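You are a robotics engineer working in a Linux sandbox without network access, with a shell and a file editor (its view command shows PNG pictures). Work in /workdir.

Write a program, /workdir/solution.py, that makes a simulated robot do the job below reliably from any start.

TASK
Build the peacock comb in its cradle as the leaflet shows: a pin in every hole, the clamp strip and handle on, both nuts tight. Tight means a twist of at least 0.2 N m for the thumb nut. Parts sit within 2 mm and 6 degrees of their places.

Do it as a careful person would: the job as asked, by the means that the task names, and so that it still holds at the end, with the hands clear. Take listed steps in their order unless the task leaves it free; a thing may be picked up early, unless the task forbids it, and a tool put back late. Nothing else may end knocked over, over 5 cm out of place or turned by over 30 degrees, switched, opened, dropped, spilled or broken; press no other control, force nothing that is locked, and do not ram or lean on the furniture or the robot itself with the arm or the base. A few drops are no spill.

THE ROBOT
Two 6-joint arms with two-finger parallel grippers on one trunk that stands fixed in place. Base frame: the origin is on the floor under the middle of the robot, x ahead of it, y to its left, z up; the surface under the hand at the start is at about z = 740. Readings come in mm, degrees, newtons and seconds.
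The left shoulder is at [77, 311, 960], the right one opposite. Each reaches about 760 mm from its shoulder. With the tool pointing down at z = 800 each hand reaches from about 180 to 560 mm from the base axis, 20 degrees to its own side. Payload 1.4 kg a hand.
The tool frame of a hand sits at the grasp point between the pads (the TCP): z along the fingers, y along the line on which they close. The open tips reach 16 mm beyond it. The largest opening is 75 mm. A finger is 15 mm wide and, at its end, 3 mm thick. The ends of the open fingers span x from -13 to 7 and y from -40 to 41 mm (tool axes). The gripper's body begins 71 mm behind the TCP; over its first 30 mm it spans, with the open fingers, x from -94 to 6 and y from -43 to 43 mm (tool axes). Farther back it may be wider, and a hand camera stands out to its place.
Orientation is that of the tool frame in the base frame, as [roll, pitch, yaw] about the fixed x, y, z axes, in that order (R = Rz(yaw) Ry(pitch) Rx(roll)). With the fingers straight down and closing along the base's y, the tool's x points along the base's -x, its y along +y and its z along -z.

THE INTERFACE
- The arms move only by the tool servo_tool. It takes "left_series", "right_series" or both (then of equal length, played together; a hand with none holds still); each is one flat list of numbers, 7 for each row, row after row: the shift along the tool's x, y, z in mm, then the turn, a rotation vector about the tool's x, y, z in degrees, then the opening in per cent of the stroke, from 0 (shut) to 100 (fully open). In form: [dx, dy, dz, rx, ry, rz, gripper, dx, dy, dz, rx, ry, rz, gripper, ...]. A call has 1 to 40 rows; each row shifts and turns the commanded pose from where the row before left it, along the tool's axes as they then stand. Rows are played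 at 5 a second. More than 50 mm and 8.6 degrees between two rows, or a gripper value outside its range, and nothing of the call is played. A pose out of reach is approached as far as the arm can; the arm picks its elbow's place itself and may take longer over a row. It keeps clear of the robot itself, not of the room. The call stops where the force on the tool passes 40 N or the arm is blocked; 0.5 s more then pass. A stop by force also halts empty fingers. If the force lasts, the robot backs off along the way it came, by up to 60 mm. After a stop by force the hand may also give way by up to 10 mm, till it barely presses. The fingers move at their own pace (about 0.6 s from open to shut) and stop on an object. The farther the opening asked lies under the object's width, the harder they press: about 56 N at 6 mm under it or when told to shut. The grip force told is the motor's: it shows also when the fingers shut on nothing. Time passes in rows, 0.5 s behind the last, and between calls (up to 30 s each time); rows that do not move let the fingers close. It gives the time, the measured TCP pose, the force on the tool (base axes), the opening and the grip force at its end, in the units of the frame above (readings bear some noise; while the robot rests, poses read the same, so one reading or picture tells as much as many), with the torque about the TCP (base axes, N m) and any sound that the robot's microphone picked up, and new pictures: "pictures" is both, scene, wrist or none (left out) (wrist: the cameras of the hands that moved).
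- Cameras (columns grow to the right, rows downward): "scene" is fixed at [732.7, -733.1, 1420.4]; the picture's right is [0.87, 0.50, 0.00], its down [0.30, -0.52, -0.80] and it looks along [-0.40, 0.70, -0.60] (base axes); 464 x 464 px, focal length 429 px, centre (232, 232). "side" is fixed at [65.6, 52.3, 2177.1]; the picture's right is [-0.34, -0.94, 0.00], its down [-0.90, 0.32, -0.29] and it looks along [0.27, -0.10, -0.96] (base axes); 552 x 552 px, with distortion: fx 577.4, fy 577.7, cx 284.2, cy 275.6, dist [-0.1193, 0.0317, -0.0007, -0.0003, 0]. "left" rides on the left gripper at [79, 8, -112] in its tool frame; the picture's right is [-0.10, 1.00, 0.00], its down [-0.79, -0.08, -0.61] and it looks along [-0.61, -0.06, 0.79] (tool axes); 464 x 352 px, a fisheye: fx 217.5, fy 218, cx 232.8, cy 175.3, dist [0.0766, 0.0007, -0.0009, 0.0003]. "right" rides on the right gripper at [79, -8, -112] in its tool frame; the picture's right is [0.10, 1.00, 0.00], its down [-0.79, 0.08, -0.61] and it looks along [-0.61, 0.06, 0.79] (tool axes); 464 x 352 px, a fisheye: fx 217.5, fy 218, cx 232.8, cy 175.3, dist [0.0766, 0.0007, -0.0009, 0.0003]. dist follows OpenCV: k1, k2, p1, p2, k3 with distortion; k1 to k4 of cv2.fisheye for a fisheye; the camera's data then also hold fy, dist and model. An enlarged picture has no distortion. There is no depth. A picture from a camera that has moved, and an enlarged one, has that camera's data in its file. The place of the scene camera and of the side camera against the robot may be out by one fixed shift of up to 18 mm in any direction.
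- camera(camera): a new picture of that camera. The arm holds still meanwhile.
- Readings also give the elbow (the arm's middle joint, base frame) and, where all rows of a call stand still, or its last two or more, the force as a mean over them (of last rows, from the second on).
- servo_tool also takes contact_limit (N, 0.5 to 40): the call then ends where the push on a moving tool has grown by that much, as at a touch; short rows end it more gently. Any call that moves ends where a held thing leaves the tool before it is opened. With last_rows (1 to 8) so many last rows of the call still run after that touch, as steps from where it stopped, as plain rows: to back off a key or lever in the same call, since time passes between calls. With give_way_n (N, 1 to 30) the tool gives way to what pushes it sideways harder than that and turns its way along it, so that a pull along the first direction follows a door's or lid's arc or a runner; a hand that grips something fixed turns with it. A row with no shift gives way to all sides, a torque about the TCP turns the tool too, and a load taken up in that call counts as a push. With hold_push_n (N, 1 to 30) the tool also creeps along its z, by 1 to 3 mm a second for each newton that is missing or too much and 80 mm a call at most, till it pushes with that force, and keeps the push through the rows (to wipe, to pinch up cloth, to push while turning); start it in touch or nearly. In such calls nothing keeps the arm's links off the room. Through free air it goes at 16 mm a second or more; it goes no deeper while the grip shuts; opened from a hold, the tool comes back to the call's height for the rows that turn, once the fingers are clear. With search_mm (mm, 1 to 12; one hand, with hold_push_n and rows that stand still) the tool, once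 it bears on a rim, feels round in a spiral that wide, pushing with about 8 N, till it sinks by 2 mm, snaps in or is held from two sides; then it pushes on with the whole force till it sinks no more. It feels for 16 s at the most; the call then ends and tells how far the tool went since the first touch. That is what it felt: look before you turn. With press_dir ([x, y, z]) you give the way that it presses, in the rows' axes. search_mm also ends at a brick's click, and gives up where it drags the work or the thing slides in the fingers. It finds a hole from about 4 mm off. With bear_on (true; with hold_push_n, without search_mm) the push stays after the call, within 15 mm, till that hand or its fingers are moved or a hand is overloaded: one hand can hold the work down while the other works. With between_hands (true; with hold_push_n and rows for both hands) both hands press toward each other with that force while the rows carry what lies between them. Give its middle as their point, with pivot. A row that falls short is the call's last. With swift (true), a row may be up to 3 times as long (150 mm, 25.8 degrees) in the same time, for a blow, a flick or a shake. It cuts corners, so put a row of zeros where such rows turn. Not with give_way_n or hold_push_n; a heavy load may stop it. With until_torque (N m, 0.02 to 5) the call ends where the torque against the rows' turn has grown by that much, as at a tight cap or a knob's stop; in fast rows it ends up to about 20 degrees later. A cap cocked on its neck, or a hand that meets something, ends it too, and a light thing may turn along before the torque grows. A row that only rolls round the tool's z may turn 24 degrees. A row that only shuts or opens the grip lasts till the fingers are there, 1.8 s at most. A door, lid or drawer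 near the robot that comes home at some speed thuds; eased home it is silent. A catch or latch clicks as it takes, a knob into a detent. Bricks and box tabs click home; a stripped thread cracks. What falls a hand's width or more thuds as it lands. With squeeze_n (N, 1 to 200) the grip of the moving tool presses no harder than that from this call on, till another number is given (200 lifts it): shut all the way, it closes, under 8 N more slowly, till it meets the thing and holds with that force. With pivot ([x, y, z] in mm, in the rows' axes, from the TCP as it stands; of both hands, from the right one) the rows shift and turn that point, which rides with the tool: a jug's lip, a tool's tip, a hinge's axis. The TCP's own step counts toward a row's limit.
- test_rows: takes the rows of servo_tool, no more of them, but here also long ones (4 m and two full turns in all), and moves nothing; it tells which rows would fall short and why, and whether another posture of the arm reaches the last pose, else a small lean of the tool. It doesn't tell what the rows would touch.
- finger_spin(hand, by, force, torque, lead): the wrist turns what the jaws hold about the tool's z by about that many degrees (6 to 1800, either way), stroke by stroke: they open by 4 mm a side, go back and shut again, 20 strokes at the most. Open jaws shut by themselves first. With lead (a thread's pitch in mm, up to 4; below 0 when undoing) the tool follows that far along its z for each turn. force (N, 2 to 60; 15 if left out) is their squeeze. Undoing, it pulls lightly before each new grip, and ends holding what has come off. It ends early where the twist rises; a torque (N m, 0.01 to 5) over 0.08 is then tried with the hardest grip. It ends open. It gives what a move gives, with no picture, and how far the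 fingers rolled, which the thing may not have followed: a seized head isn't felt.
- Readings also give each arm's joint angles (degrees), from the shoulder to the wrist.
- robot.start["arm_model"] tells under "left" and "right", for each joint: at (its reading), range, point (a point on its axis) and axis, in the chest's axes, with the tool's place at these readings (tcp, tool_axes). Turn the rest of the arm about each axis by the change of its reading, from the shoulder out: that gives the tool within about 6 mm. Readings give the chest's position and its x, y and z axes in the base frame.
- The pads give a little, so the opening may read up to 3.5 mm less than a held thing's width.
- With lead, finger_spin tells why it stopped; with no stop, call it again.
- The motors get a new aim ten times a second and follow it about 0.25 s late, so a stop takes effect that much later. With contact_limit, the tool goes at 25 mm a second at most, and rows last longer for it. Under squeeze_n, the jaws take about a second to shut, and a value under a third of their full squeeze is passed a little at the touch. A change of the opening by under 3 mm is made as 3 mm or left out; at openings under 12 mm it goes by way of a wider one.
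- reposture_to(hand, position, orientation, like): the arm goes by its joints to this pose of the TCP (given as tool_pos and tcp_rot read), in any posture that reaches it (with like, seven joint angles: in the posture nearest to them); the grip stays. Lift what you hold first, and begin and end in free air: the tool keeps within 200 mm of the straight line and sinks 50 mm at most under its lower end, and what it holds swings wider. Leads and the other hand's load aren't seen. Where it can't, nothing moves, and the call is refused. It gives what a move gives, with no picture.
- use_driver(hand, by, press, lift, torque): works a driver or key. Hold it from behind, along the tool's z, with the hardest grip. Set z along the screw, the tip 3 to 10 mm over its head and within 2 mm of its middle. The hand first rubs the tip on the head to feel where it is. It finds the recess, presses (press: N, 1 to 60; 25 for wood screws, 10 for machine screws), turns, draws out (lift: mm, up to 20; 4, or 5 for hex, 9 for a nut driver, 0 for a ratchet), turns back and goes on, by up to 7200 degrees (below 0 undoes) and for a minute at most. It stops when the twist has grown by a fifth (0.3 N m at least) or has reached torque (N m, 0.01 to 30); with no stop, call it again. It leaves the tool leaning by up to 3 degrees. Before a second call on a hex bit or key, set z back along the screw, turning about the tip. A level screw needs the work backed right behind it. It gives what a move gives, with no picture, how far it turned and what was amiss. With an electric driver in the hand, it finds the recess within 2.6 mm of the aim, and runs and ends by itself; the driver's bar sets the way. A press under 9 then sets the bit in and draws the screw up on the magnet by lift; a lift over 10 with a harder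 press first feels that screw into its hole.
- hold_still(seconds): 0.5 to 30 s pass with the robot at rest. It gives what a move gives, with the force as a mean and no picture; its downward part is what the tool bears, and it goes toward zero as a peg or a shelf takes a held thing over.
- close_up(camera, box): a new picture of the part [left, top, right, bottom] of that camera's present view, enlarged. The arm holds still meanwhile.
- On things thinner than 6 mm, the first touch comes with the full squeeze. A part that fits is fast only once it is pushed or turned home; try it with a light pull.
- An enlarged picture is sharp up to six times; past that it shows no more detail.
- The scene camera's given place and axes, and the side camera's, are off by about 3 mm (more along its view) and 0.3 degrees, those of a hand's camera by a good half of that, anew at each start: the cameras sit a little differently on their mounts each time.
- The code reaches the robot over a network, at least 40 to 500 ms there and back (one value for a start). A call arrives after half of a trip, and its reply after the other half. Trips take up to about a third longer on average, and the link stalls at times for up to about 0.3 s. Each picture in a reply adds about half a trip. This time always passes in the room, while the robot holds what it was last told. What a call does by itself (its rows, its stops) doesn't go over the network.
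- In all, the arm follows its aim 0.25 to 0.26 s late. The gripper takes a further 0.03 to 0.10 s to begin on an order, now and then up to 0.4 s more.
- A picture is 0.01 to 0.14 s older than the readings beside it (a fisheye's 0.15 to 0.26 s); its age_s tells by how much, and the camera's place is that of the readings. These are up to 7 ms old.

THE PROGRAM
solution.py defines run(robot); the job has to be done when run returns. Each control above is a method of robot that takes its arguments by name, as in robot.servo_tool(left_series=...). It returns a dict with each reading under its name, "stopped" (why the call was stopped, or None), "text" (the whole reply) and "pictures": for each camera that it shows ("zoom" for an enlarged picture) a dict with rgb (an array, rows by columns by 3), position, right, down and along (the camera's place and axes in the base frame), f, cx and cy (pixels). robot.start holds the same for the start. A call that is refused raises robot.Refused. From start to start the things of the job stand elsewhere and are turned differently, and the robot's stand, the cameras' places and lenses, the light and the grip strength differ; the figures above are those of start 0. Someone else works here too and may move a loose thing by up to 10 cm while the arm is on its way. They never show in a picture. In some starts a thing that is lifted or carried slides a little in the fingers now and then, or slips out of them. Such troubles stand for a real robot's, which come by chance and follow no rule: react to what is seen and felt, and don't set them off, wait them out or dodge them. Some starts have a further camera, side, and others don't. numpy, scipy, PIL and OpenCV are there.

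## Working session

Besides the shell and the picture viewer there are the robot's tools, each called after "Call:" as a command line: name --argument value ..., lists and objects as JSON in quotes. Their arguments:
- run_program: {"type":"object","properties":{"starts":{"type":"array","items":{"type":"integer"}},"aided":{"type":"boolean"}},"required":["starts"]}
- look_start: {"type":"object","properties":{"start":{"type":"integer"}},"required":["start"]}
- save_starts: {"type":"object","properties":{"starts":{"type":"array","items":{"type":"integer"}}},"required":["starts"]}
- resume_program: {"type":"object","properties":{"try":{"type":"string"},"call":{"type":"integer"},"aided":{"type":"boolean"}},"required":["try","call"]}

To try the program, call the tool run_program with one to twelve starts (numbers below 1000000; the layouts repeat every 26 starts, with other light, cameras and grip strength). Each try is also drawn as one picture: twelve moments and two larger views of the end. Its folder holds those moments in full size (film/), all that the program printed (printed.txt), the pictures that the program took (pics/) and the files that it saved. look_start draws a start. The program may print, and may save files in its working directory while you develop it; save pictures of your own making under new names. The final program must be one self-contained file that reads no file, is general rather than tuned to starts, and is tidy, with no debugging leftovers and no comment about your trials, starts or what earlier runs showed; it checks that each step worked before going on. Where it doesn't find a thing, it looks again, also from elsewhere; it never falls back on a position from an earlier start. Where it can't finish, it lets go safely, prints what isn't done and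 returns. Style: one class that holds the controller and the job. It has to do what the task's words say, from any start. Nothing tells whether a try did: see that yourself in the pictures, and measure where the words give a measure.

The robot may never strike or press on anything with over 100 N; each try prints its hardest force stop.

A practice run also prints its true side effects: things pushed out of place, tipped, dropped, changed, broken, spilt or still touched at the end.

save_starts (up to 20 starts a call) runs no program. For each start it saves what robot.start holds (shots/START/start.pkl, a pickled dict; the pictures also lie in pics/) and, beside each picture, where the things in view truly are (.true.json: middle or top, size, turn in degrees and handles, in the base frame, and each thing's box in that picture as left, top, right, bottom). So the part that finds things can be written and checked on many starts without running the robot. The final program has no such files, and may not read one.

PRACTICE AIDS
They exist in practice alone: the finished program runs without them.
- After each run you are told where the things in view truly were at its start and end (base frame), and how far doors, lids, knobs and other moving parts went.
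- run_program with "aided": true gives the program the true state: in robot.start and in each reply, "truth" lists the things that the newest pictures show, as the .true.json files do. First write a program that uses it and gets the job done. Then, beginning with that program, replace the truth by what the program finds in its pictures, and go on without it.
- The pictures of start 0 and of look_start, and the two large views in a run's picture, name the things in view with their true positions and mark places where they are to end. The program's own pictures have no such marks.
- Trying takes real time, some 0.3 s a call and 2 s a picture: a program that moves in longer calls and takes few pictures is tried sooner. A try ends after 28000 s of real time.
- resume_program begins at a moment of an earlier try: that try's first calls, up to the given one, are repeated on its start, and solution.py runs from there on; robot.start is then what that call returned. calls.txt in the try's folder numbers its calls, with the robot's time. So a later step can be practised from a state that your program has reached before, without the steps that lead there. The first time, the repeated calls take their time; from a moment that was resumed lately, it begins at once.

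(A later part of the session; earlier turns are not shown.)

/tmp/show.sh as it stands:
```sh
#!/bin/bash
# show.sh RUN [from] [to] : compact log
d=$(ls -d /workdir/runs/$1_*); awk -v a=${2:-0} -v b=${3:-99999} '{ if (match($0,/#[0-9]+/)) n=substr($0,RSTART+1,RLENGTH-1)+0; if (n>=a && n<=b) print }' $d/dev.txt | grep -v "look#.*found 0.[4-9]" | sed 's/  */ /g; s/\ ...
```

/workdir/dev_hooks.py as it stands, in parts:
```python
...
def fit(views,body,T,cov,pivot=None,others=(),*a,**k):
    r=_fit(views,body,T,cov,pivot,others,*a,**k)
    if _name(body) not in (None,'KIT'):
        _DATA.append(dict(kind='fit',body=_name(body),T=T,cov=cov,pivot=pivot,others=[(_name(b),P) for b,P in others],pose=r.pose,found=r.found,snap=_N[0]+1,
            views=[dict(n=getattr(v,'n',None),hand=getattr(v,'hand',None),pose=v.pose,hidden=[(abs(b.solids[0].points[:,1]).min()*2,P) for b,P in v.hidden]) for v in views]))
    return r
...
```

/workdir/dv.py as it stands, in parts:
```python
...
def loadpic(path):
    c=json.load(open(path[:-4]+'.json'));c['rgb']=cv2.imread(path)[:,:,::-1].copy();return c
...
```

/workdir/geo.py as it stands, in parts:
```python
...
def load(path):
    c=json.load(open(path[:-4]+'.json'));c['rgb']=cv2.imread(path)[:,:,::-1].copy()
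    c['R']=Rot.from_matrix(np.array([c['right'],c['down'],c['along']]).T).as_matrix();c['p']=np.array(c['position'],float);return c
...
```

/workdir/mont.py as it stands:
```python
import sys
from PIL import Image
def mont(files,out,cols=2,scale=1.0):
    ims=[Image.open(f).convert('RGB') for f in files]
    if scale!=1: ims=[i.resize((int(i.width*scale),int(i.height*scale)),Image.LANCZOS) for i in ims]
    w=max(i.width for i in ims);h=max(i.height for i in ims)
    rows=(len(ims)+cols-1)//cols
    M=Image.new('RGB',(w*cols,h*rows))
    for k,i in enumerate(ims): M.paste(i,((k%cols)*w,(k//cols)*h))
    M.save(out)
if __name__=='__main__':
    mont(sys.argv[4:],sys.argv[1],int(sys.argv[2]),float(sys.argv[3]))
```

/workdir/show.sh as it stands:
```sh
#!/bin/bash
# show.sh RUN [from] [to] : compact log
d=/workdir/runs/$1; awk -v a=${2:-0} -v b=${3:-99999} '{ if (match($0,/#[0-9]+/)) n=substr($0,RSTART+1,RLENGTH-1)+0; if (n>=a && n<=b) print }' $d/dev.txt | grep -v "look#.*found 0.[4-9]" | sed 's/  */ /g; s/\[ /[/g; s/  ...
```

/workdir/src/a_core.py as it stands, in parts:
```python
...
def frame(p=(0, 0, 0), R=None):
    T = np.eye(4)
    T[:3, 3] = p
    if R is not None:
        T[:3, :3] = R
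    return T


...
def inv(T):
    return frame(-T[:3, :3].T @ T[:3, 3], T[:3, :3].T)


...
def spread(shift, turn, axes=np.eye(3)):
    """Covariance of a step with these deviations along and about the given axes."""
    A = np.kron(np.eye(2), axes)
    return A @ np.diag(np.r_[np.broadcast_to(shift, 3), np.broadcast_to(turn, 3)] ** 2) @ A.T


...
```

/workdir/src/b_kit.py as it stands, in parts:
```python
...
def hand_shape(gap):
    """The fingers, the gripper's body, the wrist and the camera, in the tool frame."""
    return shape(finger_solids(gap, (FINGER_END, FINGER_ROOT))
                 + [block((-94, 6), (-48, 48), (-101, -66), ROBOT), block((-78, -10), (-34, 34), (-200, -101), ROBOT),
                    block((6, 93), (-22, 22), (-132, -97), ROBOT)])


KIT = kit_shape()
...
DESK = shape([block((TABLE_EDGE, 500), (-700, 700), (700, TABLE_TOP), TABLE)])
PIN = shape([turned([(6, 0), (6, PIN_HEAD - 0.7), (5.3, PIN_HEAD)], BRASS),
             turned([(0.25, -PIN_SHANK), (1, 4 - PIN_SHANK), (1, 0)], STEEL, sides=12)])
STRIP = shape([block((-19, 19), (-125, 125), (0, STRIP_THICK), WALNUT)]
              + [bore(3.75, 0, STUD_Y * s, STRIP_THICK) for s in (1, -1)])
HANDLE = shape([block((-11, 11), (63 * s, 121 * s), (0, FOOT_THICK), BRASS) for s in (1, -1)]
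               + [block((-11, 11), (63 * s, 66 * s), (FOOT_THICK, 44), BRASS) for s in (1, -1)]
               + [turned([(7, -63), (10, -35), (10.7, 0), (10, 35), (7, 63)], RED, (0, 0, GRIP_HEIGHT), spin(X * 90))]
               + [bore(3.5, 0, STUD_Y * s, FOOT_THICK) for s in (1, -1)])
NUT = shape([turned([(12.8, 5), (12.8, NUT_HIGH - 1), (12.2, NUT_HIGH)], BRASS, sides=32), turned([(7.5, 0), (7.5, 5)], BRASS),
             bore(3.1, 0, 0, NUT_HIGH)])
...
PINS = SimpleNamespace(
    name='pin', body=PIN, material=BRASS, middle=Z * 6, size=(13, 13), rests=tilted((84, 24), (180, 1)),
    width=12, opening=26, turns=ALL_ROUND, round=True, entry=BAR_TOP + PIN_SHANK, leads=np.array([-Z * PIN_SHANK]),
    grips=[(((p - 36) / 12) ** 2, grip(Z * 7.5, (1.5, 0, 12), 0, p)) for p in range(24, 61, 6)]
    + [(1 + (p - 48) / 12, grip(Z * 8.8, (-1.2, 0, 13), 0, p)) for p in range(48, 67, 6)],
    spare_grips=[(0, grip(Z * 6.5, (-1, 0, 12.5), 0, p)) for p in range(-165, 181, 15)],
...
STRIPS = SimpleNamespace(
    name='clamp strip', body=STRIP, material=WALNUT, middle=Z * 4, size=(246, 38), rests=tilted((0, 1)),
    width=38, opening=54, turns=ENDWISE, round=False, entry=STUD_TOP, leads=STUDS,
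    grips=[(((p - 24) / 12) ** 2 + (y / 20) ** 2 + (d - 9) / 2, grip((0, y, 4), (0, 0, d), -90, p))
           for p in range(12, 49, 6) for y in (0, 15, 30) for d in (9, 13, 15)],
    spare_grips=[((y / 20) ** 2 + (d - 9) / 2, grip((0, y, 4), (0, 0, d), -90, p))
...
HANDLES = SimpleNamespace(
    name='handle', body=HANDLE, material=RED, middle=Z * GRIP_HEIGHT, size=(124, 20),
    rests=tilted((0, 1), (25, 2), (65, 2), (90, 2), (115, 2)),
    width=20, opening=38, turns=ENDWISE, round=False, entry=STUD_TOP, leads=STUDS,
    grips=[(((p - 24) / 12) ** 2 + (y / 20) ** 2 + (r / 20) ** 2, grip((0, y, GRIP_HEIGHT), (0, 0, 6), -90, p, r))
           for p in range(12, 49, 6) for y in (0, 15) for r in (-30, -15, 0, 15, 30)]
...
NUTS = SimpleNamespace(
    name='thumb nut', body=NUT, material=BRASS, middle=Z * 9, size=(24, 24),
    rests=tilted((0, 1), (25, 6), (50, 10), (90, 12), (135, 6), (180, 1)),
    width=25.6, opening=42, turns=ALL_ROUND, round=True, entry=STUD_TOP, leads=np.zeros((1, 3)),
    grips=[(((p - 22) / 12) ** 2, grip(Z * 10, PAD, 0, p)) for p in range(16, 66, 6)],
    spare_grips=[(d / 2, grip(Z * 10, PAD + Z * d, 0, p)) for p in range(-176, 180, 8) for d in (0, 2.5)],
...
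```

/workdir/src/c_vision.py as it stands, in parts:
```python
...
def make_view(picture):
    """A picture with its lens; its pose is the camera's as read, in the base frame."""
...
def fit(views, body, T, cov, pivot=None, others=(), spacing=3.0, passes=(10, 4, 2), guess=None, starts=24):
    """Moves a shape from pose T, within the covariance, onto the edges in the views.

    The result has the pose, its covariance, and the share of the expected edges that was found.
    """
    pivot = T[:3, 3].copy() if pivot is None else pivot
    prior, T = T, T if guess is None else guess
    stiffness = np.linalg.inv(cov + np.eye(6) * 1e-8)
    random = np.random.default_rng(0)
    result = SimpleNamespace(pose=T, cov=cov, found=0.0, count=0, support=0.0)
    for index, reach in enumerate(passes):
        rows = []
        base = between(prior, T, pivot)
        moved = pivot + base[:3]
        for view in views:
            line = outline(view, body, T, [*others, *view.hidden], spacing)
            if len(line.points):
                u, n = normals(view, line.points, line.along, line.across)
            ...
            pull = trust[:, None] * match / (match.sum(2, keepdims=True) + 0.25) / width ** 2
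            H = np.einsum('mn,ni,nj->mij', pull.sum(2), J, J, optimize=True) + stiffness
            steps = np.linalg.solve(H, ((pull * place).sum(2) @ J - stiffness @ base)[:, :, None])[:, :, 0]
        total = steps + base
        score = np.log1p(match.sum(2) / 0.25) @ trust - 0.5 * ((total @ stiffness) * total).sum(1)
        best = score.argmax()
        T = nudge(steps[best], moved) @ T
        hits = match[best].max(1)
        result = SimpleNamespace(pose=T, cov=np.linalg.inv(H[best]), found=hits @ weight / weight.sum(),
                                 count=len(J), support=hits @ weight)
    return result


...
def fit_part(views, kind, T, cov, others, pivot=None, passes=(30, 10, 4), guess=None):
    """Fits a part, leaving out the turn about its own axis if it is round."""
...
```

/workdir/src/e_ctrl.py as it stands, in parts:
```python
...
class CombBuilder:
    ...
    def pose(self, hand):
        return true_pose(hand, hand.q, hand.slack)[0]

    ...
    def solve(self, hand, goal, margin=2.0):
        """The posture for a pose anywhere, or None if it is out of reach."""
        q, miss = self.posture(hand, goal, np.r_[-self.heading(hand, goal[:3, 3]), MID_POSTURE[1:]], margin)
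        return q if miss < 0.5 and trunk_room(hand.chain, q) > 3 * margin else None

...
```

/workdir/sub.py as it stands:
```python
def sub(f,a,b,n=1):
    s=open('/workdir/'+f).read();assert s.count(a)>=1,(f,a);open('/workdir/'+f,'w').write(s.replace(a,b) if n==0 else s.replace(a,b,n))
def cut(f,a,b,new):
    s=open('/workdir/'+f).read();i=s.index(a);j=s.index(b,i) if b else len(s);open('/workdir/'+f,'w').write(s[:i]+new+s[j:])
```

```bash
cd /workdir; ./show.sh 028_start3 232 300 | head -90; echo; ./show.sh 028_start26 226 300 | head -40
```

```text
#232 l t361 r3 at [5.1 58.3 865.3] err [0.1 0.3 -1.5 -0. -0.3 0.] dq [-0. -3.9 -3.7 7.6 -0. -0.] F [0.6, 0.5, -1.5] [-0.04, -0.05, -0.03] gap 26.6 0.1
 measure pin [10.7 54.88 809.36] [0.02 -0. 1.] moved [-0.14 -0.17 0.08 -0.57 0.18 0.01] found 0.57 n 125 2
 snap 57 pin
 sits 1.354275613016711 0.5760033097254791 1.233051844750213
STATE 234 cpu 35 real 343
STATE 234 cpu 35 real 343
 travel room 18.7
#235 l t366 r16 at [-190.4 190.2 1000.5] err [-0.4 0.2 0.5 -0.3 -0.2 0.] dq [-7.2 -37. 9.6 48.7 5.4 13.4] F [2.1, -0.9, 0.9] [-0.01, 0.01, -0.03] gap 74.5 0.1
 travel room 20.0
#236 r t370 r12 at [-190.7 -189.9 1000.7] err [-0.7 0. 0.7 0.3 -0.3 0.5] dq [-3.8 -5.4 -7.2 34.1 13.6 29.5] F [-0.8, -0.8, -1.6] [0.04, 0.01, 0.02] gap 74.5 0.1
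 examine clamp strip [-99.61 190.91 753.] -> [-105.68 199.98 760.85] [-0.2 -0. 0.98] merit 0.32 found 0.43 n 666
 snap 58 clamp strip
 examine handle [-72.58 -371.46 740.] -> [-74.99 -354.11 748.39] [-0.01 -0.07 1.] merit 0.48 found 0.48 n 586
 snap 59 handle
 examine thumb nut [-162.41 229.63 753.] -> [-163.6 230. 753.17] [0.03 0.03 1.] merit 0.40 found 0.40 n 151
 snap 60 thumb nut
 examine thumb nut [-171.38 -157.86 753.] -> [-174.54 -154.32 752.87] [0.04 -0.03 1.] merit 0.44 found 0.44 n 165
 snap 61 thumb nut
 sits 226.31036360323967 -59.50050549226398 11.681846843507367
PLAN clamp strip direct left 6.919615852934346 [0.18 -0.5 -0.85] [0. -0.5 -0.87] [0. 0. 820.8]
 travel room 20.0
#247 l t386 r29 at [-116.4 206.9 813.8] err [0.4 0.5 -1.2 -0. 0. 0.2] dq [-13.3 20.5 25.1 -44.1 -31.2 -94.4] F [-0.2, -1.0, 1.7] [0.02, 0.05, 0.03] gap 53.5 0.1
 measure clamp strip [-104.61 199.68 760.39] [-0.21 0. 0.98] moved [1.07 -0.3 -0.46 -0.37 -0.18 -0.1] found 0.49 n 246 1
 snap 62 clamp strip
#249 l t388 r2 at [-110.2 207.3 790.6] err [0.8 1.1 -0.3 0.3 -0.1 -0.] dq [-0.1 4.7 0.5 -5.3 -0.4 -0.3] F [0.4, -1.5, 2.2] [0.02, 0.07, 0.06] gap 53.5 0.1
 measure clamp strip [-104.88 199.6 760.44] [-0.21 -0. 0.98] moved [-0.27 -0.08 0.06 0.14 0.01 0.08] found 0.65 n 246 1
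 snap 63 clamp strip
#251 l t391 r3 at [-108.9 205.4 776.8] err [-0.7 -0.6 0.4 0. -0.1 -0.1] dq [0.2 2.9 0.2 -3.2 -0. 0.4] F [-0.1, 1.0, 3.4] [0.02, 0.1, -0.03] gap 53.5 0.1
#252 l t392 r1 at [-108.8 205.1 776.9] err [-0.1 -1. 0.6 -0.5 0.1 0.3] dq [0.3 0. 0. 0. 0.9 -0.4] F [0.4, 0.7, 3.3] [-0.04, 0.14, -0.07] gap 53.5 0.5
#253 l t393 r1 at [-109. 205. 776.9] err [-0.4 -1.1 0.2 -0.4 0.1 -0.1] dq [0. 0. 0. 0. 0.4 0.] F [-1.5, 0.3, 0.0] [-0.06, -0.03, -0.08] gap 53.5 0.1
#254 l t395 r1 at [-107.8 205.5 777.1] err [0.8 -0.6 0.4 -0.2 -0.2 0.1] dq [0. 0. 0. 0. 0.4 -0.3] F [-0.3, -0.3, 0.2] [0.0, 0.04, 0.01] gap 53.5 0.1
#255 l t396 r1 at [-107.9 205.5 777.] err [0.5 -0.1 1.3 -0.1 -0.1 0.2] dq [0. 0.3 0. 0. 0. -0.2] F [-0.2, 0.6, 3.1] [0.03, 0.09, 0.01] gap 53.5 0.1
#256 l t398 r1 at [-107.9 205.4 776.9] err [0.6 -0.1 1.2 -0.1 -0.1 0.2] dq [0. 0.2 0. 0. 0. -0.2] F [-1.8, -0.4, 3.6] [0.02, 0.05, 0.04] gap 53.5 0.1
#257 l t399 r1 at [-107.6 205.5 777.] err [0.9 -0.5 1.4 -0. -0.1 -0.] dq [-0.1 0.2 0. 0. 0. 0.] F [-2.8, -0.5, 2.9] [0.02, 0.02, 0.01] gap 53.5 0.1
#258 l t400 r1 at [-107.5 205.6 777.] err [0.9 -0. 1.3 -0. -0.1 0.1] dq [0. 0.2 0. 0. 0. 0.] F [-2.9, -0.3, 4.3] [0.05, 0.03, 0.0] gap 53.5 0.3
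#259 l t402 r1 at [-107.5 205.5 776.8] err [0.7 -0.1 1.2 -0. -0.1 0.] dq [0. 0.2 0. 0. 0. 0.] F [-3.4, 1.0, 3.8] [0.05, 0.01, -0.05] gap 53.5 0.1
#260 l t403 r0 at [-106.8 205.5 776.5] err [0.7 -0.1 -0.2 -0. -0.1 0.] dq F [-3.3, 0.2, 3.0] [-0.02, 0.0, 0.02] gap 37.4 54.5
 grip [2.39 -2.25 16.95] [-0.49 0. -0.87]
#262 l t405 r4 at [-107.9 205.8 800.4] err [-1.9 -0. -1.1 -0. 0.6 0.] dq [-0. -4.4 -1.5 5.9 -0. -0.] F [0.5, -0.1, -2.2] [0.03, 0.0, 0.01] gap 37.4 54.1
 travel room 15.0
#263 l t413 r27 at [2.7 8.5 875.5] err [0.5 2.3 -1.8 0.4 -0.2 -0.1] dq [22.2 32.6 -75.1 41.8 2.2 24.9] F [-4.0, 2.4, -0.9] [0.02, -0.02, -0.03] gap 37.4 53.8
 travel room 20.0
#264 r t417 r12 at [-124.7 -113.9 970.4] err [1.5 0.8 -1.1 -0.3 0.1 -0.2] dq [3.3 2.2 10.6 -34.3 -13.6 -29.8] F [0.6, -0.5, 1.8] [-0.03, 0.06, 0.0] gap 74.5 0.0
 measure clamp strip [2.42 2.73 859.57] [-0.03 -0. 1.] moved [1.92 0.46 0.26 -0.25 -1.34 -0.06] found 0.44 n 596 2
 snap 64 clamp strip
 grip [2.7 -0.33 16.5] [-0.49 -0.02 -0.87]
 miss 8.429838536118918
#267 l t419 r2 at [2.3 6. 868.3] err [0.5 0.7 0.4 0.3 -0.1 0.] dq [0. 1.3 -0.7 0. -1.1 0.5] F [-3.0, 1.5, 1.0] [0.04, -0.01, -0.01] gap 37.4 54.3
#268 l t420 r1 at [2.2 5. 870.1] err [0.4 -0.2 1.5 -0. -0.1 -0.] dq [0. 0. 0. 0. -0.3 0.] F [-0.9, 0.0, -0.2] [0.04, -0.02, 0.02] gap 37.4 54.0
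#269 l t422 r1 at [2.1 5.2 866.1] err [0.2 -0. -1.9 0.2 0.2 -0.] dq [0. 0.2 0. 0. 0. 0.] F [-5.1, 1.7, -1.0] [-0.02, -0.01, 0.01] gap 37.4 54.2
#270 l t423 r1 at [1.9 5.2 864.6] err [-0.3 0.2 -3.6 0.1 0.2 0.2] dq [0. -0.2 0. 0. 0. 0.2] F [4.0, -0.9, -0.5] [0.01, 0.05, -0.02] gap 37.4 53.8
#271 l t425 r1 at [-0.4 6.5 863.5] err [-2.2 1.2 -4.5 0.4 0.8 0.1] dq [0. -0.6 0.3 0. 0. -0.4] F [2.3, -1.1, -1.3] [0.0, 0.05, 0.04] gap 37.4 53.9
#272 l t426 r1 at [2.3 5. 867.5] err [0.4 -0.3 -0.7 -0. -0. 0.] dq [0. -0.3 -0.5 0. 0. 0.] F [-3.1, 1.7, -2.3] [-0.04, -0.05, 0.01] gap 37.4 53.6
 measure clamp strip [2.71 -0.96 852.68] [0.02 0.02 1.] moved [0.56 -0.32 1.2 -0.73 1.09 0.33] found 0.29 n 587 2
 snap 65 clamp strip
 grip [1.83 0.21 15.61] [-0.48 0. -0.88]
 miss 2.974914911315272
#276 l t428 r1 at [1.7 5.6 866.1] err [0.2 -0.2 -0.7 -0.1 -0. -0.] dq [0. -0.2 0.5 0. 0. -0.2] F [5.6, -2.5, 0.4] [-0.02, 0.01, 0.0] gap 37.4 53.6
 measure clamp strip [1.58 -0.23 851.35] [0.04 0.02 1.] moved [-0.04 -0.03 -0.12 0.03 1.28 -0.02] found 0.30 n 568 2
 snap 66 clamp strip
 grip [1.86 0.18 15.73] [-0.48 0.02 -0.88]
 miss 1.9966469308497996
#280 l t432 r5 at [1.4 6.2 857.2] err [2. -0.8 4.3 -0.3 -0.7 0.1] dq [0. 1.5 0. 0. 0. 0.] F [0.0, -0.1, 0.9] [0.02, 0.07, 0.04] gap 37.4 53.6
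 measure clamp strip [1.05 0.35 842.29] [0.07 0.01 1.] moved [-0.05 0.08 -0.16 -0.02 0.93 -0.01] found 0.31 n 573 2
 snap 67 clamp strip
 grip [2.01 0.13 15.83] [-0.47 0.04 -0.88]
 entered 1.3204075118085064 -2.9332244659664184
#283 l t435 r6 at [-0.6 5.5 841.2] err [0. -0.3 5.5 0. -0.3 0.3] dq [0.9 -3.5 11.6 -11.4 2.4 0.3] F [3.9, -1.3, -0.3] [-0.01, 0.11, 0.0] gap 37.4 53.9
 measure clamp strip [-0.7 -0.52 825.37] [0.09 -0.01 1.] moved [-0.75 -0.36 -0.93 0.48 5.73 -0.2] found 0.41 n 537 2
 snap 68 clamp strip
 grip [2.11 -0.65 16.8] [-0.48 0.14 -0.87]
#286 l t438 r5 at [-1.1 5.6 872.6] err [-0.4 0.1 -4.5 0.3 0.4 0.1] dq [-0. -1.4 -5.7 7.1 -0. -0.] F [0.0, 0.0, -3.3] [-0.04, -0.02, -0.01] gap 37.4 54.3
 look#288 r zoom [-0.04 0.06 -0.06 -0.01 0.01 0.01] found 0.29 n 555 UNSURE
 measure clamp strip [-1.53 -0.04 856.36] [0.18 -0.02 0.98] moved [-0.31 0.29 -0.25 0.35 4.36 -0.05] found 0.61 n 573 2
 snap 69 clamp strip
 grip [2.47 -0.98 16.87] [-0.48 0.21 -0.85]
 miss 9.29341793027025
#289 l t442 r10 at [-1.7 6.9 866.2] err [-0.7 0.5 -2.8 0.3 0.7 0.1] dq [0. -4.5 9.5 -9.1 0.2 0.] F [4.8, -2.6, -0.1] [0.0, 0.08, 0.03] gap 37.4 53.8
#290 l t443 r1 at [0.4 5.6 869.2] err [-0.4 -0.1 -0.2 -0. 0.1 -0.] dq [0. 0. -0.6 0. 0. 0.] F [-1.9, 0.7, -0.9] [-0.01, 0.01, 0.02] gap 37.4 54.3
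 look#293 r zoom [-0.04 0.04 -0.09 -0.02 0.02 0.02] found 0.30 n 558 UNSURE
 measure clamp strip [1.2 -0.38 853.71] [0.13 0.01 0.99] moved [-0.06 0.03 0.35 -0.03 0.54 -0.02] found 0.64 n 580 2
 snap 70 clamp strip
 grip [2.33 -1. 16.55] [-0.47 0.22 -0.85]
 miss 3.4136159257510945
#294 l t447 r6 at [-1.5 6.9 856.3] err [0.4 -0.2 2.4 -0.1 -0.1 -0.] dq [0. 1.8 0. 0. 0. 0.] F [0.3, 0.1, 0.4] [0.01, 0.06, 0.0] gap 37.4 54.0
 look#296 r zoom [-0.07 0.09 -0.09 -0.01 0.02 0.02] found 0.30 n 492 UNSURE
 measure clamp strip [-1.52 1.04 840.5] [0.15 -0.01 0.99] moved [-0.05 -0. -0.04 -0.01 -0.3 -0.04] found 0.53 n 577 2
 snap 71 clamp strip
 grip [2.34 -1.06 16.59] [-0.47 0.22 -0.85]
 entered 1.8683490882878806 -5.15149642320398

 measure pin [10.43 54.81 809.33] [0.02 -0.01 1.] moved [-0.14 -0.09 0.12 -0.46 0.11 0.01] found 0.62 n 125 2
 snap 56 pin
 sits 1.6855133934745572 0.5462756619931497 1.325847065681697
STATE 227 cpu 36 real 359
STATE 227 cpu 36 real 359
 travel room 20.0
#228 l t378 r16 at [-190.9 189.1 1000.4] err [-0.9 -0.9 0.4 -0.1 -0. -0.2] dq [-3.4 -37.5 13.9 45.8 4.9 18.1] F [1.7, -1.6, 0.7] [-0.02, -0.04, -0.05] gap 75.0 0.1
 travel room 20.0
#229 r t382 r12 at [-190.5 -189.6 999.2] err [-0.5 0.4 -0.8 0.1 -0.2 0.2] dq [-5. -5.2 -7.3 32.4 15.7 27.5] F [0.6, 0.0, -0.9] [0.03, -0.05, 0.03] gap 75.0 0.0
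 examine clamp strip [-99.6 257.72 753.] -> [-105.13 256.55 759.96] [-0.2 0.02 0.98] merit 0.24 found 0.35 n 624
 snap 57 clamp strip
 examine clamp strip [-105.72 228.21 753.] -> [-103.79 222.15 758.08] [-0.23 0.02 0.97] merit 0.29 found 0.45 n 553
 snap 58 clamp strip
 examine handle [-103.46 -209.61 753.] -> [-105.09 -200.13 752.74] [-0.01 0. 1.] merit 0.59 found 0.59 n 586
 snap 59 handle
 examine thumb nut [-81.65 -47.21 753.] -> [-83.52 -46.36 753.38] [0.08 0. 1.] merit 0.48 found 0.48 n 153
 snap 60 thumb nut
 examine thumb nut [-54.73 -172.82 753.] -> [-55.48 -171.81 753.32] [0.04 -0.02 1.] merit 0.52 found 0.52 n 143
 snap 61 thumb nut
 sits 245.63409010702497 -61.28320988057567 13.584445536543349
 travel room 20.0
#242 l t396 r19 at [-228.6 459. 1000.5] err [-0.6 -0.5 0.5 -0.1 0.1 -0.1] dq [-58.8 -4.7 4.4 1.5 -9.7 -39.9] F [1.9, 0.1, 0.7] [0.04, -0.03, 0.01] gap 75.0 0.1
 travel room 20.0
#243 r t401 r17 at [-232.7 -419.8 999.5] err [-0.5 0.8 -0.5 -0.1 0. -0.1] dq [-52.5 -2.2 1.9 2.3 -8.6 -33.1] F [2.9, -1.1, 1.3] [-0.02, 0.02, -0.04] gap 75.0 0.0
```

```bash
cd /workdir; ls runs/028_start3/pics | sed -n '1,12p;150,160p'; sed -n '1,6p;234,247p' runs/028_start3/calls.txt | cut -c1-170; ls tmp exp; python3 mont.py tmp/m.jpg 1 1.0 runs/028_start3/v058*.jpg runs/028_start26/v058*.jpg
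```

```text
000_left.json
000_left.png
000_right.json
000_right.png
000_scene.json
000_scene.png
000_side.json
000_side.png
004_scene.json
004_scene.png
005_left.json
005_left.png
118_zoom.png
119_right.json
119_right.png
121_zoom.json
121_zoom.png
122_zoom.json
122_zoom.png
124_right.json
124_right.png
125_zoom.json
125_zoom.png
1 5.2 s servo_tool
2 7.9 s servo_tool
3 8.0 s camera
4 16.2 s servo_tool
5 20.7 s servo_tool
6 20.9 s close_up
234 361.5 s close_up
235 366.1 s servo_tool
236 369.8 s servo_tool
237 369.9 s camera
238 370.1 s camera
239 371.3 s close_up
240 371.5 s close_up
241 372.9 s close_up
242 373.0 s close_up
243 374.4 s close_up
244 374.5 s close_up
245 375.9 s close_up
246 376.0 s close_up
247 386.1 s servo_tool
exp:
e1.py
e10.py
e11.py
e2.py
e3.py
e4.py
e5.py
e6.py
e7.py
e8.py
e9.py

tmp:
C.pkl
C2.pkl
V.pkl
a.png
a.py
an.py
b.png
ba.py
cal.pkl
det.py
drift.py
fk.py
h1.pkl
h1.py
ls.py
m.png
m.py
m2.py
o.txt
o1.txt
o2.txt
p1.txt
p2.txt
plan.py
pr.pkl
pr.py
pr2.py
rnd.py
t1.py
t2.py
t3.py
t4.py
t5.py
t6.py
t7.py
t8.py
t9.py
```

View /workdir/tmp/m.jpg

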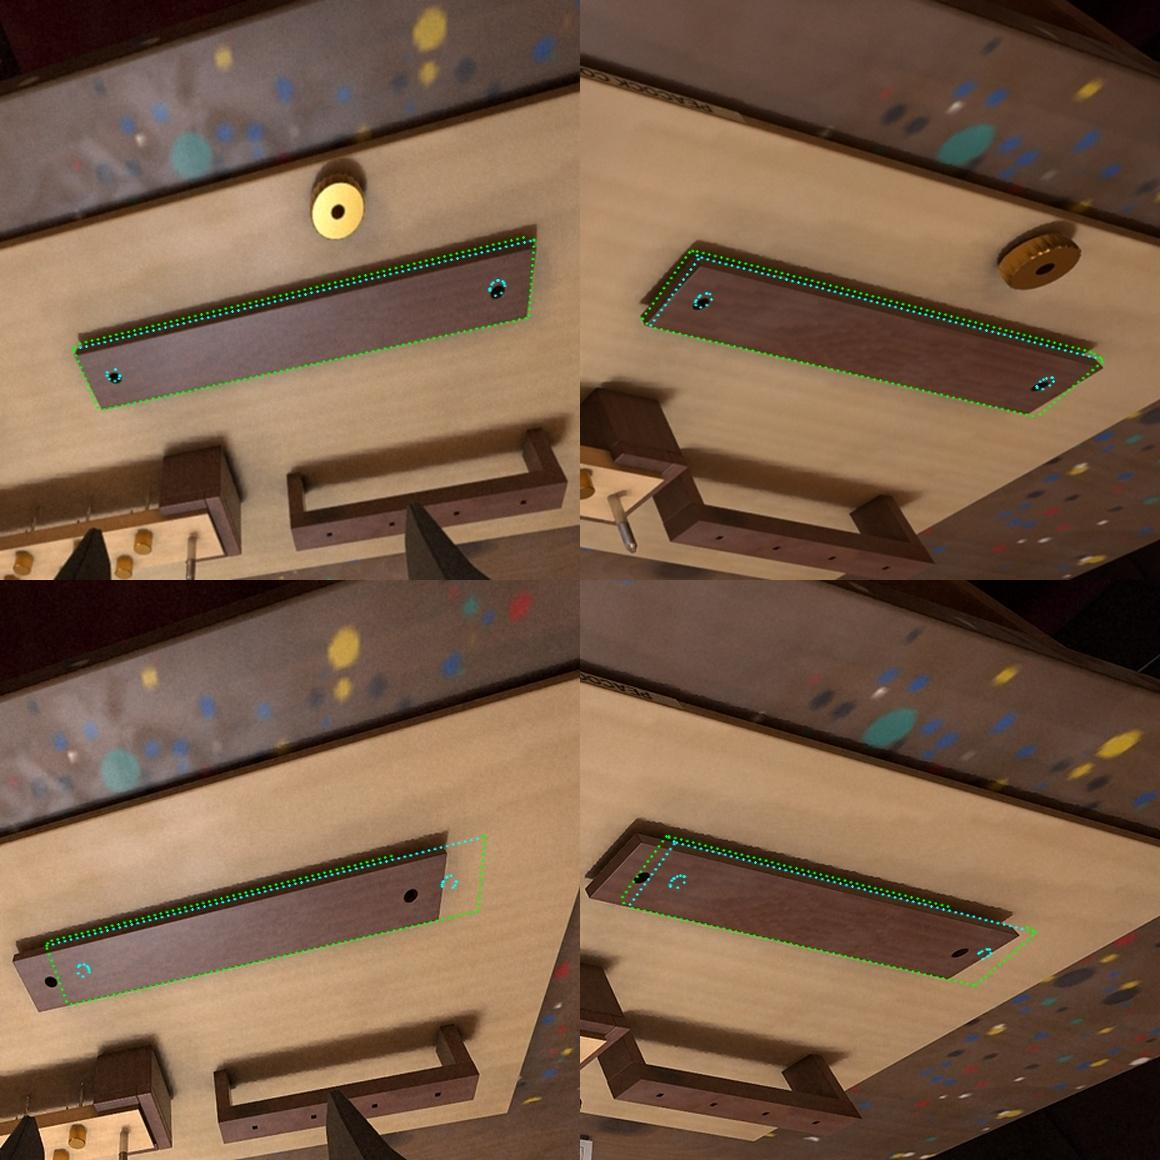

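```bash
cd /workdir; cat >> dv.py <<'EOF'
import re,os
_B=dict(KIT=KIT,PIN=PIN,STRIP=STRIP,HANDLE=HANDLE,NUT=NUT,DESK=DESK);_K=dict(PIN=PINS,STRIP=STRIPS,HANDLE=HANDLES,NUT=NUTS)
def runlog(run):
    """fit records by snap number (first of each), call->picture map, truth records"""
    d='/workdir/runs/%s/'%run;D=pickle.load(open(d+'log.pkl','rb'));txt=open(d+'dev.txt').read()
    ns=[int(m) for m in re.findall(r'look#(\d+)',txt)]
    ps=sorted((p for p in glob.glob(d+'pics/*.png') if not os.path.basename(p).startswith('000') and 'scene' not in p and 'side' not in p),key=lambda p:int(os.path.basename(p).split('_')[0]))
    fits={}
    for r in D:
        if r['kind']=='fit': fits.setdefault(r['snap'],[]).append(r)
    return SimpleNamespace(fits=fits,pics=dict(zip(ns,ps)),ok=len(ns)==len(ps),truth=[r for r in D if r['kind']=='truth'],txt=txt)
def views_of(L,r):
    vs=[]
    for w in r['views']:
        v=make_view(loadpic(L.pics[w['n']]));v.pose=w['pose'];v.hidden=[(hand_shape(round(g)),P) for g,P in w['hidden']];v.faith=25;vs.append(v)
    return vs
def others_of(r): return [(_B[n],P) for n,P in r['others'] if n]
EOF
cat > tmp/ex1.py <<'EOF'
exec(open('/workdir/dv.py').read())
L=runlog('028_start3');print(L.ok,len(L.pics))
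r=L.fits[58][0];print(r['body'],r['T'][:3,3],[w['n'] for w in r['views']],[L.pics[w['n']][-14:] for w in r['views']])
print(L.truth[0]['n'],[(t['name'],t['centre'],t['yaw'],t['tilt']) for t in L.truth[0]['things']][:20])
EOF
python3 tmp/ex1.py
```

```text
True 497
STRIP [-99.61 190.91 753.  ] [239, 240] ['s/274_zoom.png', 's/276_zoom.png']
1 [('comb pin', [531.0, 230.0, 788.0], -90.0, 0), ('comb pin', [531.0, 272.0, 788.0], -90.0, 0), ('comb pin', [531.0, 314.0, 788.0], -90.0, 0), ('comb pin', [531.0, 356.0, 788.0], -90.0, 0), ('comb pin', [531.0, -170.0, 788.0], -90.0, 0), ('comb pin', [531.0, -212.0, 788.0], -90.0, 0), ('comb pin', [531.0, -254.0, 788.0], -90.0, 0), ('comb pin', [531.0, -296.0, 788.0], -90.0, 0), ('clamp strip', [406.0, 230.0, 765.0], -90.0, 0), ('comb handle', [436.0, -325.0, 770.0], -90.0, 4), ('thumb nut', [337.0, -124.0, 760.0], -175.0, 0), ('thumb nut', [348.0, 260.0, 760.0], -52.0, 0)]
```

```bash
cd /workdir; cat > tmp/ex2.py <<'EOF'
exec(open('/workdir/dv.py').read())
for run in sorted(os.path.basename(d) for d in glob.glob('/workdir/runs/02[78]_*')):
    L=runlog(run)
    if not L.ok: print(run,'bad');continue
    sn=[int(m) for m in re.findall(r'examine clamp strip.*\n\s*snap (\d+)',L.txt)]
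    r=L.fits[sn[-1]][0];vs=views_of(L,r);T=frame((-105,200,761));O=others_of(r)
    a=fit_part(vs,STRIPS,T,spread((6,6,1),(1,1,3)),O)
    b=fit_part(vs,STRIPS,T,spread(6,(3,10,3)),O)
    print(run,r['T'][:3,3].round(),'tight',a.pose[:3,3].round(1),a.pose[:3,2].round(2),'%.2f'%a.found,'loose',b.pose[:3,3].round(1),b.pose[:3,2].round(2),'%.2f'%b.found,'was %.2f'%max(x['found'] for x in L.fits[sn[-1]]))
EOF
python3 tmp/ex2.py
```

```text
027_start1 [-106.  188.  753.] tight [-105.1  200.2  760.9] [0.01 0.   1.  ] 0.55 loose [-106.1  199.5  761.6] [-0.2  -0.01  0.98] 0.48 was 0.52
027_start12 [-106.  191.  753.] tight [-105.1  200.2  761. ] [0.01 0.   1.  ] 0.54 loose [-106.2  199.5  761.7] [-0.2  -0.02  0.98] 0.47 was 0.51
027_start4 [-106.  194.  753.] tight [-105.   200.4  760.8] [0.01 0.   1.  ] 0.51 loose [-105.7  199.8  760.9] [-0.2  -0.01  0.98] 0.47 was 0.51
027_start5 [-109.  204.  753.] tight [-105.1  200.2  761. ] [0.01 0.   1.  ] 0.51 loose [-105.8  199.6  761.1] [-0.2  -0.02  0.98] 0.44 was 0.45
027_start8 [-106.  191.  753.] tight [-105.   200.4  760.8] [0.01 0.   1.  ] 0.55 loose [-106.1  199.6  761.5] [-0.2  -0.02  0.98] 0.49 was 0.53
027_start9 [-106.  194.  753.] tight [-105.1  200.1  761. ] [0.01 0.   1.  ] 0.51 loose [-106.1  199.6  761.5] [-0.2  -0.02  0.98] 0.44 was 0.44
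028_start1 [-106.  188.  753.] tight [-105.   200.4  760.8] [0.01 0.   1.  ] 0.54 loose [-105.9  199.7  761.2] [-0.2  -0.02  0.98] 0.48 was 0.53
028_start10 [-110.  184.  753.] tight [-105.1  200.3  760.8] [ 0.02 -0.    1.  ] 0.43 loose [-105.1  200.3  760.8] [ 0.02 -0.    1.  ] 0.43 was 0.51
028_start11 [-106.  188.  753.] tight [-105.1  200.3  760.8] [0.01 0.   1.  ] 0.56 loose [-106.3  199.6  761.8] [-0.2  -0.01  0.98] 0.47 was 0.52
028_start13 [-106.  213.  753.] tight [-105.1  200.4  760.9] [0.01 0.   1.  ] 0.52 loose [-106.1  199.6  761.5] [-0.2  -0.01  0.98] 0.45 was 0.46
028_start14 [-106.  191.  753.] tight [-105.   200.4  760.9] [0.01 0.   1.  ] 0.53 loose [-106.2  199.8  761.7] [-0.19 -0.01  0.98] 0.43 was 0.40
028_start15 [-106.  191.  753.] tight [-105.1  200.1  760.9] [0.01 0.   1.  ] 0.56 loose [-106.1  199.4  761.6] [-0.2  -0.02  0.98] 0.48 was 0.52
028_start2 [-106.  191.  753.] tight [-105.   200.2  760.8] [0.01 0.   1.  ] 0.53 loose [-106.1  199.4  761.5] [-0.2  -0.02  0.98] 0.46 was 0.51
028_start26 [-106.  228.  753.] tight [-105.1  200.5  760.9] [0.01 0.   1.  ] 0.57 loose [-105.8  199.8  761. ] [-0.2  -0.02  0.98] 0.50 was 0.46
028_start3 [-82.   3. 757.] tight [-91.9 200.1 761.2] [-0.  0.  1.] 0.25 loose [-95.2 199.6 766.7] [0.05 0.   1.  ] 0.27 was 0.69
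028_start30 [-106.  191.  753.] tight [-105.1  200.3  760.9] [0.01 0.   1.  ] 0.54 loose [-105.9  199.5  761.3] [-0.2  -0.02  0.98] 0.47 was 0.40
028_start6 [-103.  194.  753.] tight [-105.1  200.4  760.8] [0.01 0.   1.  ] 0.56 loose [-106.2  199.7  761.6] [-0.2  -0.01  0.98] 0.47 was 0.59
028_start7 [-106.  194.  753.] tight [-105.1  200.3  760.8] [0.01 0.   1.  ] 0.54 loose [-106.   199.7  761.4] [-0.2  -0.01  0.98] 0.49 was 0.52
```

```bash
cd /workdir; cp -r src old/src_028; cat > /tmp/ed.py <<'EOF'
exec(open('sub.py').read())
sub('src/c_vision.py',"""    The result has the pose, its covariance, and the share of the expected edges that was found.
""","""    The result has the pose, its covariance, and the share of the expected edges that was found:
    of all, and of those that fix the shape in its least supported direction.
""")
sub('src/c_vision.py',"found=0.0, count=0, support=0.0)","found=0.0, weakest=0.0, count=0, support=0.0)")
sub('src/c_vision.py',"""        result = SimpleNamespace(pose=T, cov=np.linalg.inv(H[best]), found=hits @ weight / weight.sum(),
                                 count=len(J), support=hits @ weight)
""","""        expected, met = ((J[:, :3].T * w) @ J[:, :3] + 1e-6 * np.eye(3) for w in (weight, weight * hits))
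        result = SimpleNamespace(pose=T, cov=np.linalg.inv(H[best]), found=hits @ weight / weight.sum(), count=len(J),
                                 weakest=np.linalg.eigvals(np.linalg.solve(expected, met)).real.min(), support=hits @ weight)
""")
EOF
python3 /tmp/ed.py; cat > tmp/ex3.py <<'EOF'
exec(open('/workdir/dv.py').read())
for run in sorted(os.path.basename(d) for d in glob.glob('/workdir/runs/028_*')):
    L=runlog(run)
    sn=[int(m) for m in re.findall(r'examine clamp strip.*\n\s*snap (\d+)',L.txt)]
    r=L.fits[sn[0]][0];vs=views_of(L,r);O=others_of(r);s=''
    for y in (0,8,12,16,24,40):
        a=fit_part(vs,STRIPS,frame((-105,200+y,761)),spread((6,6,1.5),(1.5,1.5,3)),O)
        s+=' | %.0f %.2f %.2f'%(a.pose[1,3]-200,a.found,a.weakest)
    sn=[int(m) for m in re.findall(r'examine handle.*\n\s*snap (\d+)',L.txt)]
    r=max(L.fits[sn[0]],key=lambda r:r['found']);vs=views_of(L,r);O=others_of(r);s+='  H'
    for y in (0,12,24):
        a=fit_part(vs,HANDLES,r['pose']@frame(Y*y),spread(6,(3,10,3),r['pose'][:3,:3]),O)
        s+=' | %.0f %.2f %.2f'%((inv(r['pose'])@a.pose)[1,3],a.found,a.weakest)
    print(run,s)
EOF
python3 tmp/ex3.py
```

```text
028_start1  | 0 0.55 0.46 | 0 0.55 0.46 | 0 0.55 0.46 | 0 0.54 0.46 | 21 0.38 0.07 | 40 0.36 0.01  H | -1 0.53 0.44 | -0 0.47 0.41 | 17 0.31 0.09
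028_start10  | 0 0.54 0.44 | 0 0.53 0.44 | 0 0.53 0.44 | 8 0.46 0.10 | 21 0.38 0.06 | 41 0.33 0.01  H | 0 0.51 0.43 | 0 0.50 0.44 | 0 0.49 0.41
028_start11  | 0 0.56 0.46 | 0 0.56 0.47 | 0 0.56 0.47 | 0 0.56 0.47 | 19 0.30 0.04 | 37 0.29 0.01  H | 0 0.51 0.47 | 0 0.51 0.47 | 3 0.38 0.13
028_start13  | 0 0.52 0.43 | 0 0.52 0.43 | 0 0.52 0.43 | 0 0.52 0.43 | 21 0.36 0.04 | 39 0.34 0.02  H | -0 0.49 0.36 | -0 0.49 0.34 | 9 0.48 0.03
028_start14  | 0 0.54 0.45 | 0 0.53 0.45 | 0 0.54 0.45 | 0 0.54 0.45 | 22 0.37 0.03 | 41 0.35 0.02  H | 0 0.51 0.43 | 0 0.51 0.44 | 11 0.33 0.02
028_start15  | 0 0.56 0.48 | 0 0.56 0.48 | 0 0.56 0.48 | 0 0.56 0.48 | 21 0.38 0.03 | 37 0.36 0.02  H | 0 0.54 0.42 | 0 0.55 0.44 | 17 0.29 0.04
028_start2  | 0 0.53 0.45 | 0 0.53 0.45 | 0 0.53 0.45 | 0 0.53 0.45 | 21 0.36 0.04 | 41 0.34 0.01  H | 0 0.58 0.49 | 0 0.58 0.49 | 22 0.25 0.03
028_start26  | 1 0.56 0.46 | 1 0.56 0.46 | 1 0.55 0.45 | 1 0.55 0.46 | 22 0.39 0.07 | 39 0.34 0.02  H | 0 0.59 0.54 | 0 0.57 0.49 | 0 0.57 0.50
028_start3  | 0 0.54 0.46 | 0 0.54 0.46 | 0 0.54 0.46 | 0 0.54 0.46 | 21 0.37 0.06 | 39 0.35 0.01  H | 0 0.49 0.41 | 0 0.49 0.42 | 11 0.38 0.04
028_start30  | 0 0.54 0.45 | 0 0.54 0.45 | 0 0.54 0.45 | 0 0.53 0.45 | 21 0.38 0.05 | 39 0.36 0.01  H | 0 0.56 0.46 | 0 0.55 0.46 | 4 0.45 0.09
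028_start6  | 0 0.56 0.47 | 0 0.56 0.47 | 0 0.56 0.47 | 0 0.55 0.46 | 20 0.25 0.03 | 39 0.22 0.01  H | 0 0.49 0.42 | 0 0.50 0.42 | 16 0.26 0.04
028_start7  | 0 0.54 0.45 | 0 0.54 0.44 | 0 0.54 0.45 | 0 0.53 0.45 | 22 0.35 0.03 | 39 0.35 0.02  H | 0 0.56 0.46 | 0 0.56 0.46 | 11 0.35 0.02
```

```bash
cd /workdir; cat > tmp/ex4.py <<'EOF'
exec(open('/workdir/dv.py').read())
R={}
for run in sys.argv[1:]:
    L=runlog(run)
    for m in re.finditer(r'   (measure|examine) ([a-z ]+) \[.*\n\s*snap (\d+)',L.txt):
        sn=int(m.group(3))
        if sn not in L.fits: continue
        if m.group(1)=='measure':
            r=L.fits[sn][0];vs=views_of(L,r);a=fit(vs,_B[r['body']],r['T'],r['cov'],r['pivot'],others_of(r),4,(30,10,4))
        else:
            r=max(L.fits[sn][-8:],key=lambda r:r['found']);vs=views_of(L,r);a=fit(vs,_B[r['body']],r['T'],r['cov'],r['pivot'],others_of(r),4,(4,4),r['pose'])
        R.setdefault((m.group(1),m.group(2),len(vs)),[]).append((a.found,a.weakest,run,sn))
for k,v in sorted(R.items()):
    A=np.array([x[:2] for x in v]);print(k,len(v),'found',np.percentile(A[:,0],[0,10,50,100]),'weakest',np.percentile(A[:,1],[0,10,50,100]),[(x[2][4:],x[3],round(x[0],2),round(x[1],2)) for x in sorted(v,key=lambda x:x[1])[:4]])
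EOF
time python3 tmp/ex4.py 028_start30 028_start13 028_start1 028_start6 028_start15 027_start4 027_start9 | sed 's/np.float64//g'
```

```text
('examine', 'clamp strip', 2) 8 found [0.31 0.33 0.46 0.48] weakest [0.06 0.11 0.18 0.21] [('start13', 57, (0.31), (0.06)), ('start30', 60, (0.33), (0.14)), ('start6', 58, (0.46), (0.16)), ('start9', 59, (0.44), (0.17))]
('examine', 'handle', 2) 9 found [0.5  0.5  0.51 0.56] weakest [0.35 0.4  0.45 0.49] [('start13', 59, (0.5), (0.35)), ('start9', 60, (0.51), (0.41)), ('start15', 58, (0.55), (0.42)), ('start6', 59, (0.51), (0.43))]
('examine', 'thumb nut', 2) 32 found [0.05 0.32 0.41 0.57] weakest [0.01 0.19 0.31 0.52] [('start4', 121, (0.05), (0.01)), ('start4', 122, (0.12), (0.05)), ('start1', 62, (0.36), (0.14)), ('start1', 75, (0.36), (0.19))]
('measure', 'clamp strip', 1) 16 found [0.41 0.44 0.52 0.75] weakest [0.   0.01 0.11 0.58] [('start30', 65, (0.43), (0.0)), ('start4', 65, (0.5), (0.01)), ('start30', 64, (0.46), (0.02)), ('start1', 63, (0.53), (0.06))]
('measure', 'clamp strip', 2) 52 found [0.28 0.32 0.5  0.73] weakest [0.07 0.17 0.32 0.54] [('start1', 65, (0.44), (0.07)), ('start13', 64, (0.35), (0.15)), ('start13', 65, (0.31), (0.15)), ('start15', 65, (0.33), (0.17))]
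('measure', 'handle', 1) 18 found [0.29 0.31 0.4  0.64] weakest [0.21 0.22 0.34 0.6 ] [('start13', 70, (0.35), (0.21)), ('start4', 82, (0.29), (0.21)), ('start13', 69, (0.3), (0.22)), ('start4', 83, (0.34), (0.23))]
('measure', 'handle', 2) 45 found [0.34 0.38 0.43 0.49] weakest [0.27 0.31 0.4  0.48] [('start4', 88, (0.34), (0.27)), ('start15', 76, (0.42), (0.28)), ('start4', 84, (0.38), (0.3)), ('start13', 77, (0.42), (0.31))]
('measure', 'pin', 1) 112 found [0.41 0.43 0.47 0.54] weakest [0.14 0.18 0.25 0.42] [('start1', 45, (0.45), (0.14)), ('start9', 1, (0.45), (0.15)), ('start6', 45, (0.41), (0.16)), ('start15', 50, (0.49), (0.16))]
('measure', 'pin', 2) 291 found [0.28 0.33 0.4  0.72] weakest [0.18 0.26 0.32 0.68] [('start9', 42, (0.48), (0.18)), ('start15', 26, (0.33), (0.18)), ('start9', 46, (0.31), (0.19)), ('start13', 26, (0.31), (0.21))]
('measure', 'thumb nut', 1) 324 found [0.02 0.27 0.39 0.52] weakest [0.01 0.15 0.22 0.39] [('start4', 120, (0.02), (0.01)), ('start9', 132, (0.28), (0.08)), ('start13', 83, (0.28), (0.09)), ('start30', 84, (0.23), (0.09))]
('measure', 'thumb nut', 2) 73 found [0.07 0.3  0.39 0.53] weakest [0.04 0.23 0.27 0.36] [('start15', 84, (0.07), (0.04)), ('start9', 105, (0.08), (0.05)), ('start6', 107, (0.29), (0.21)), ('start15', 109, (0.42), (0.21))]
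real	0m50.270s
user	0m47.063s
sys	0m1.391s
```

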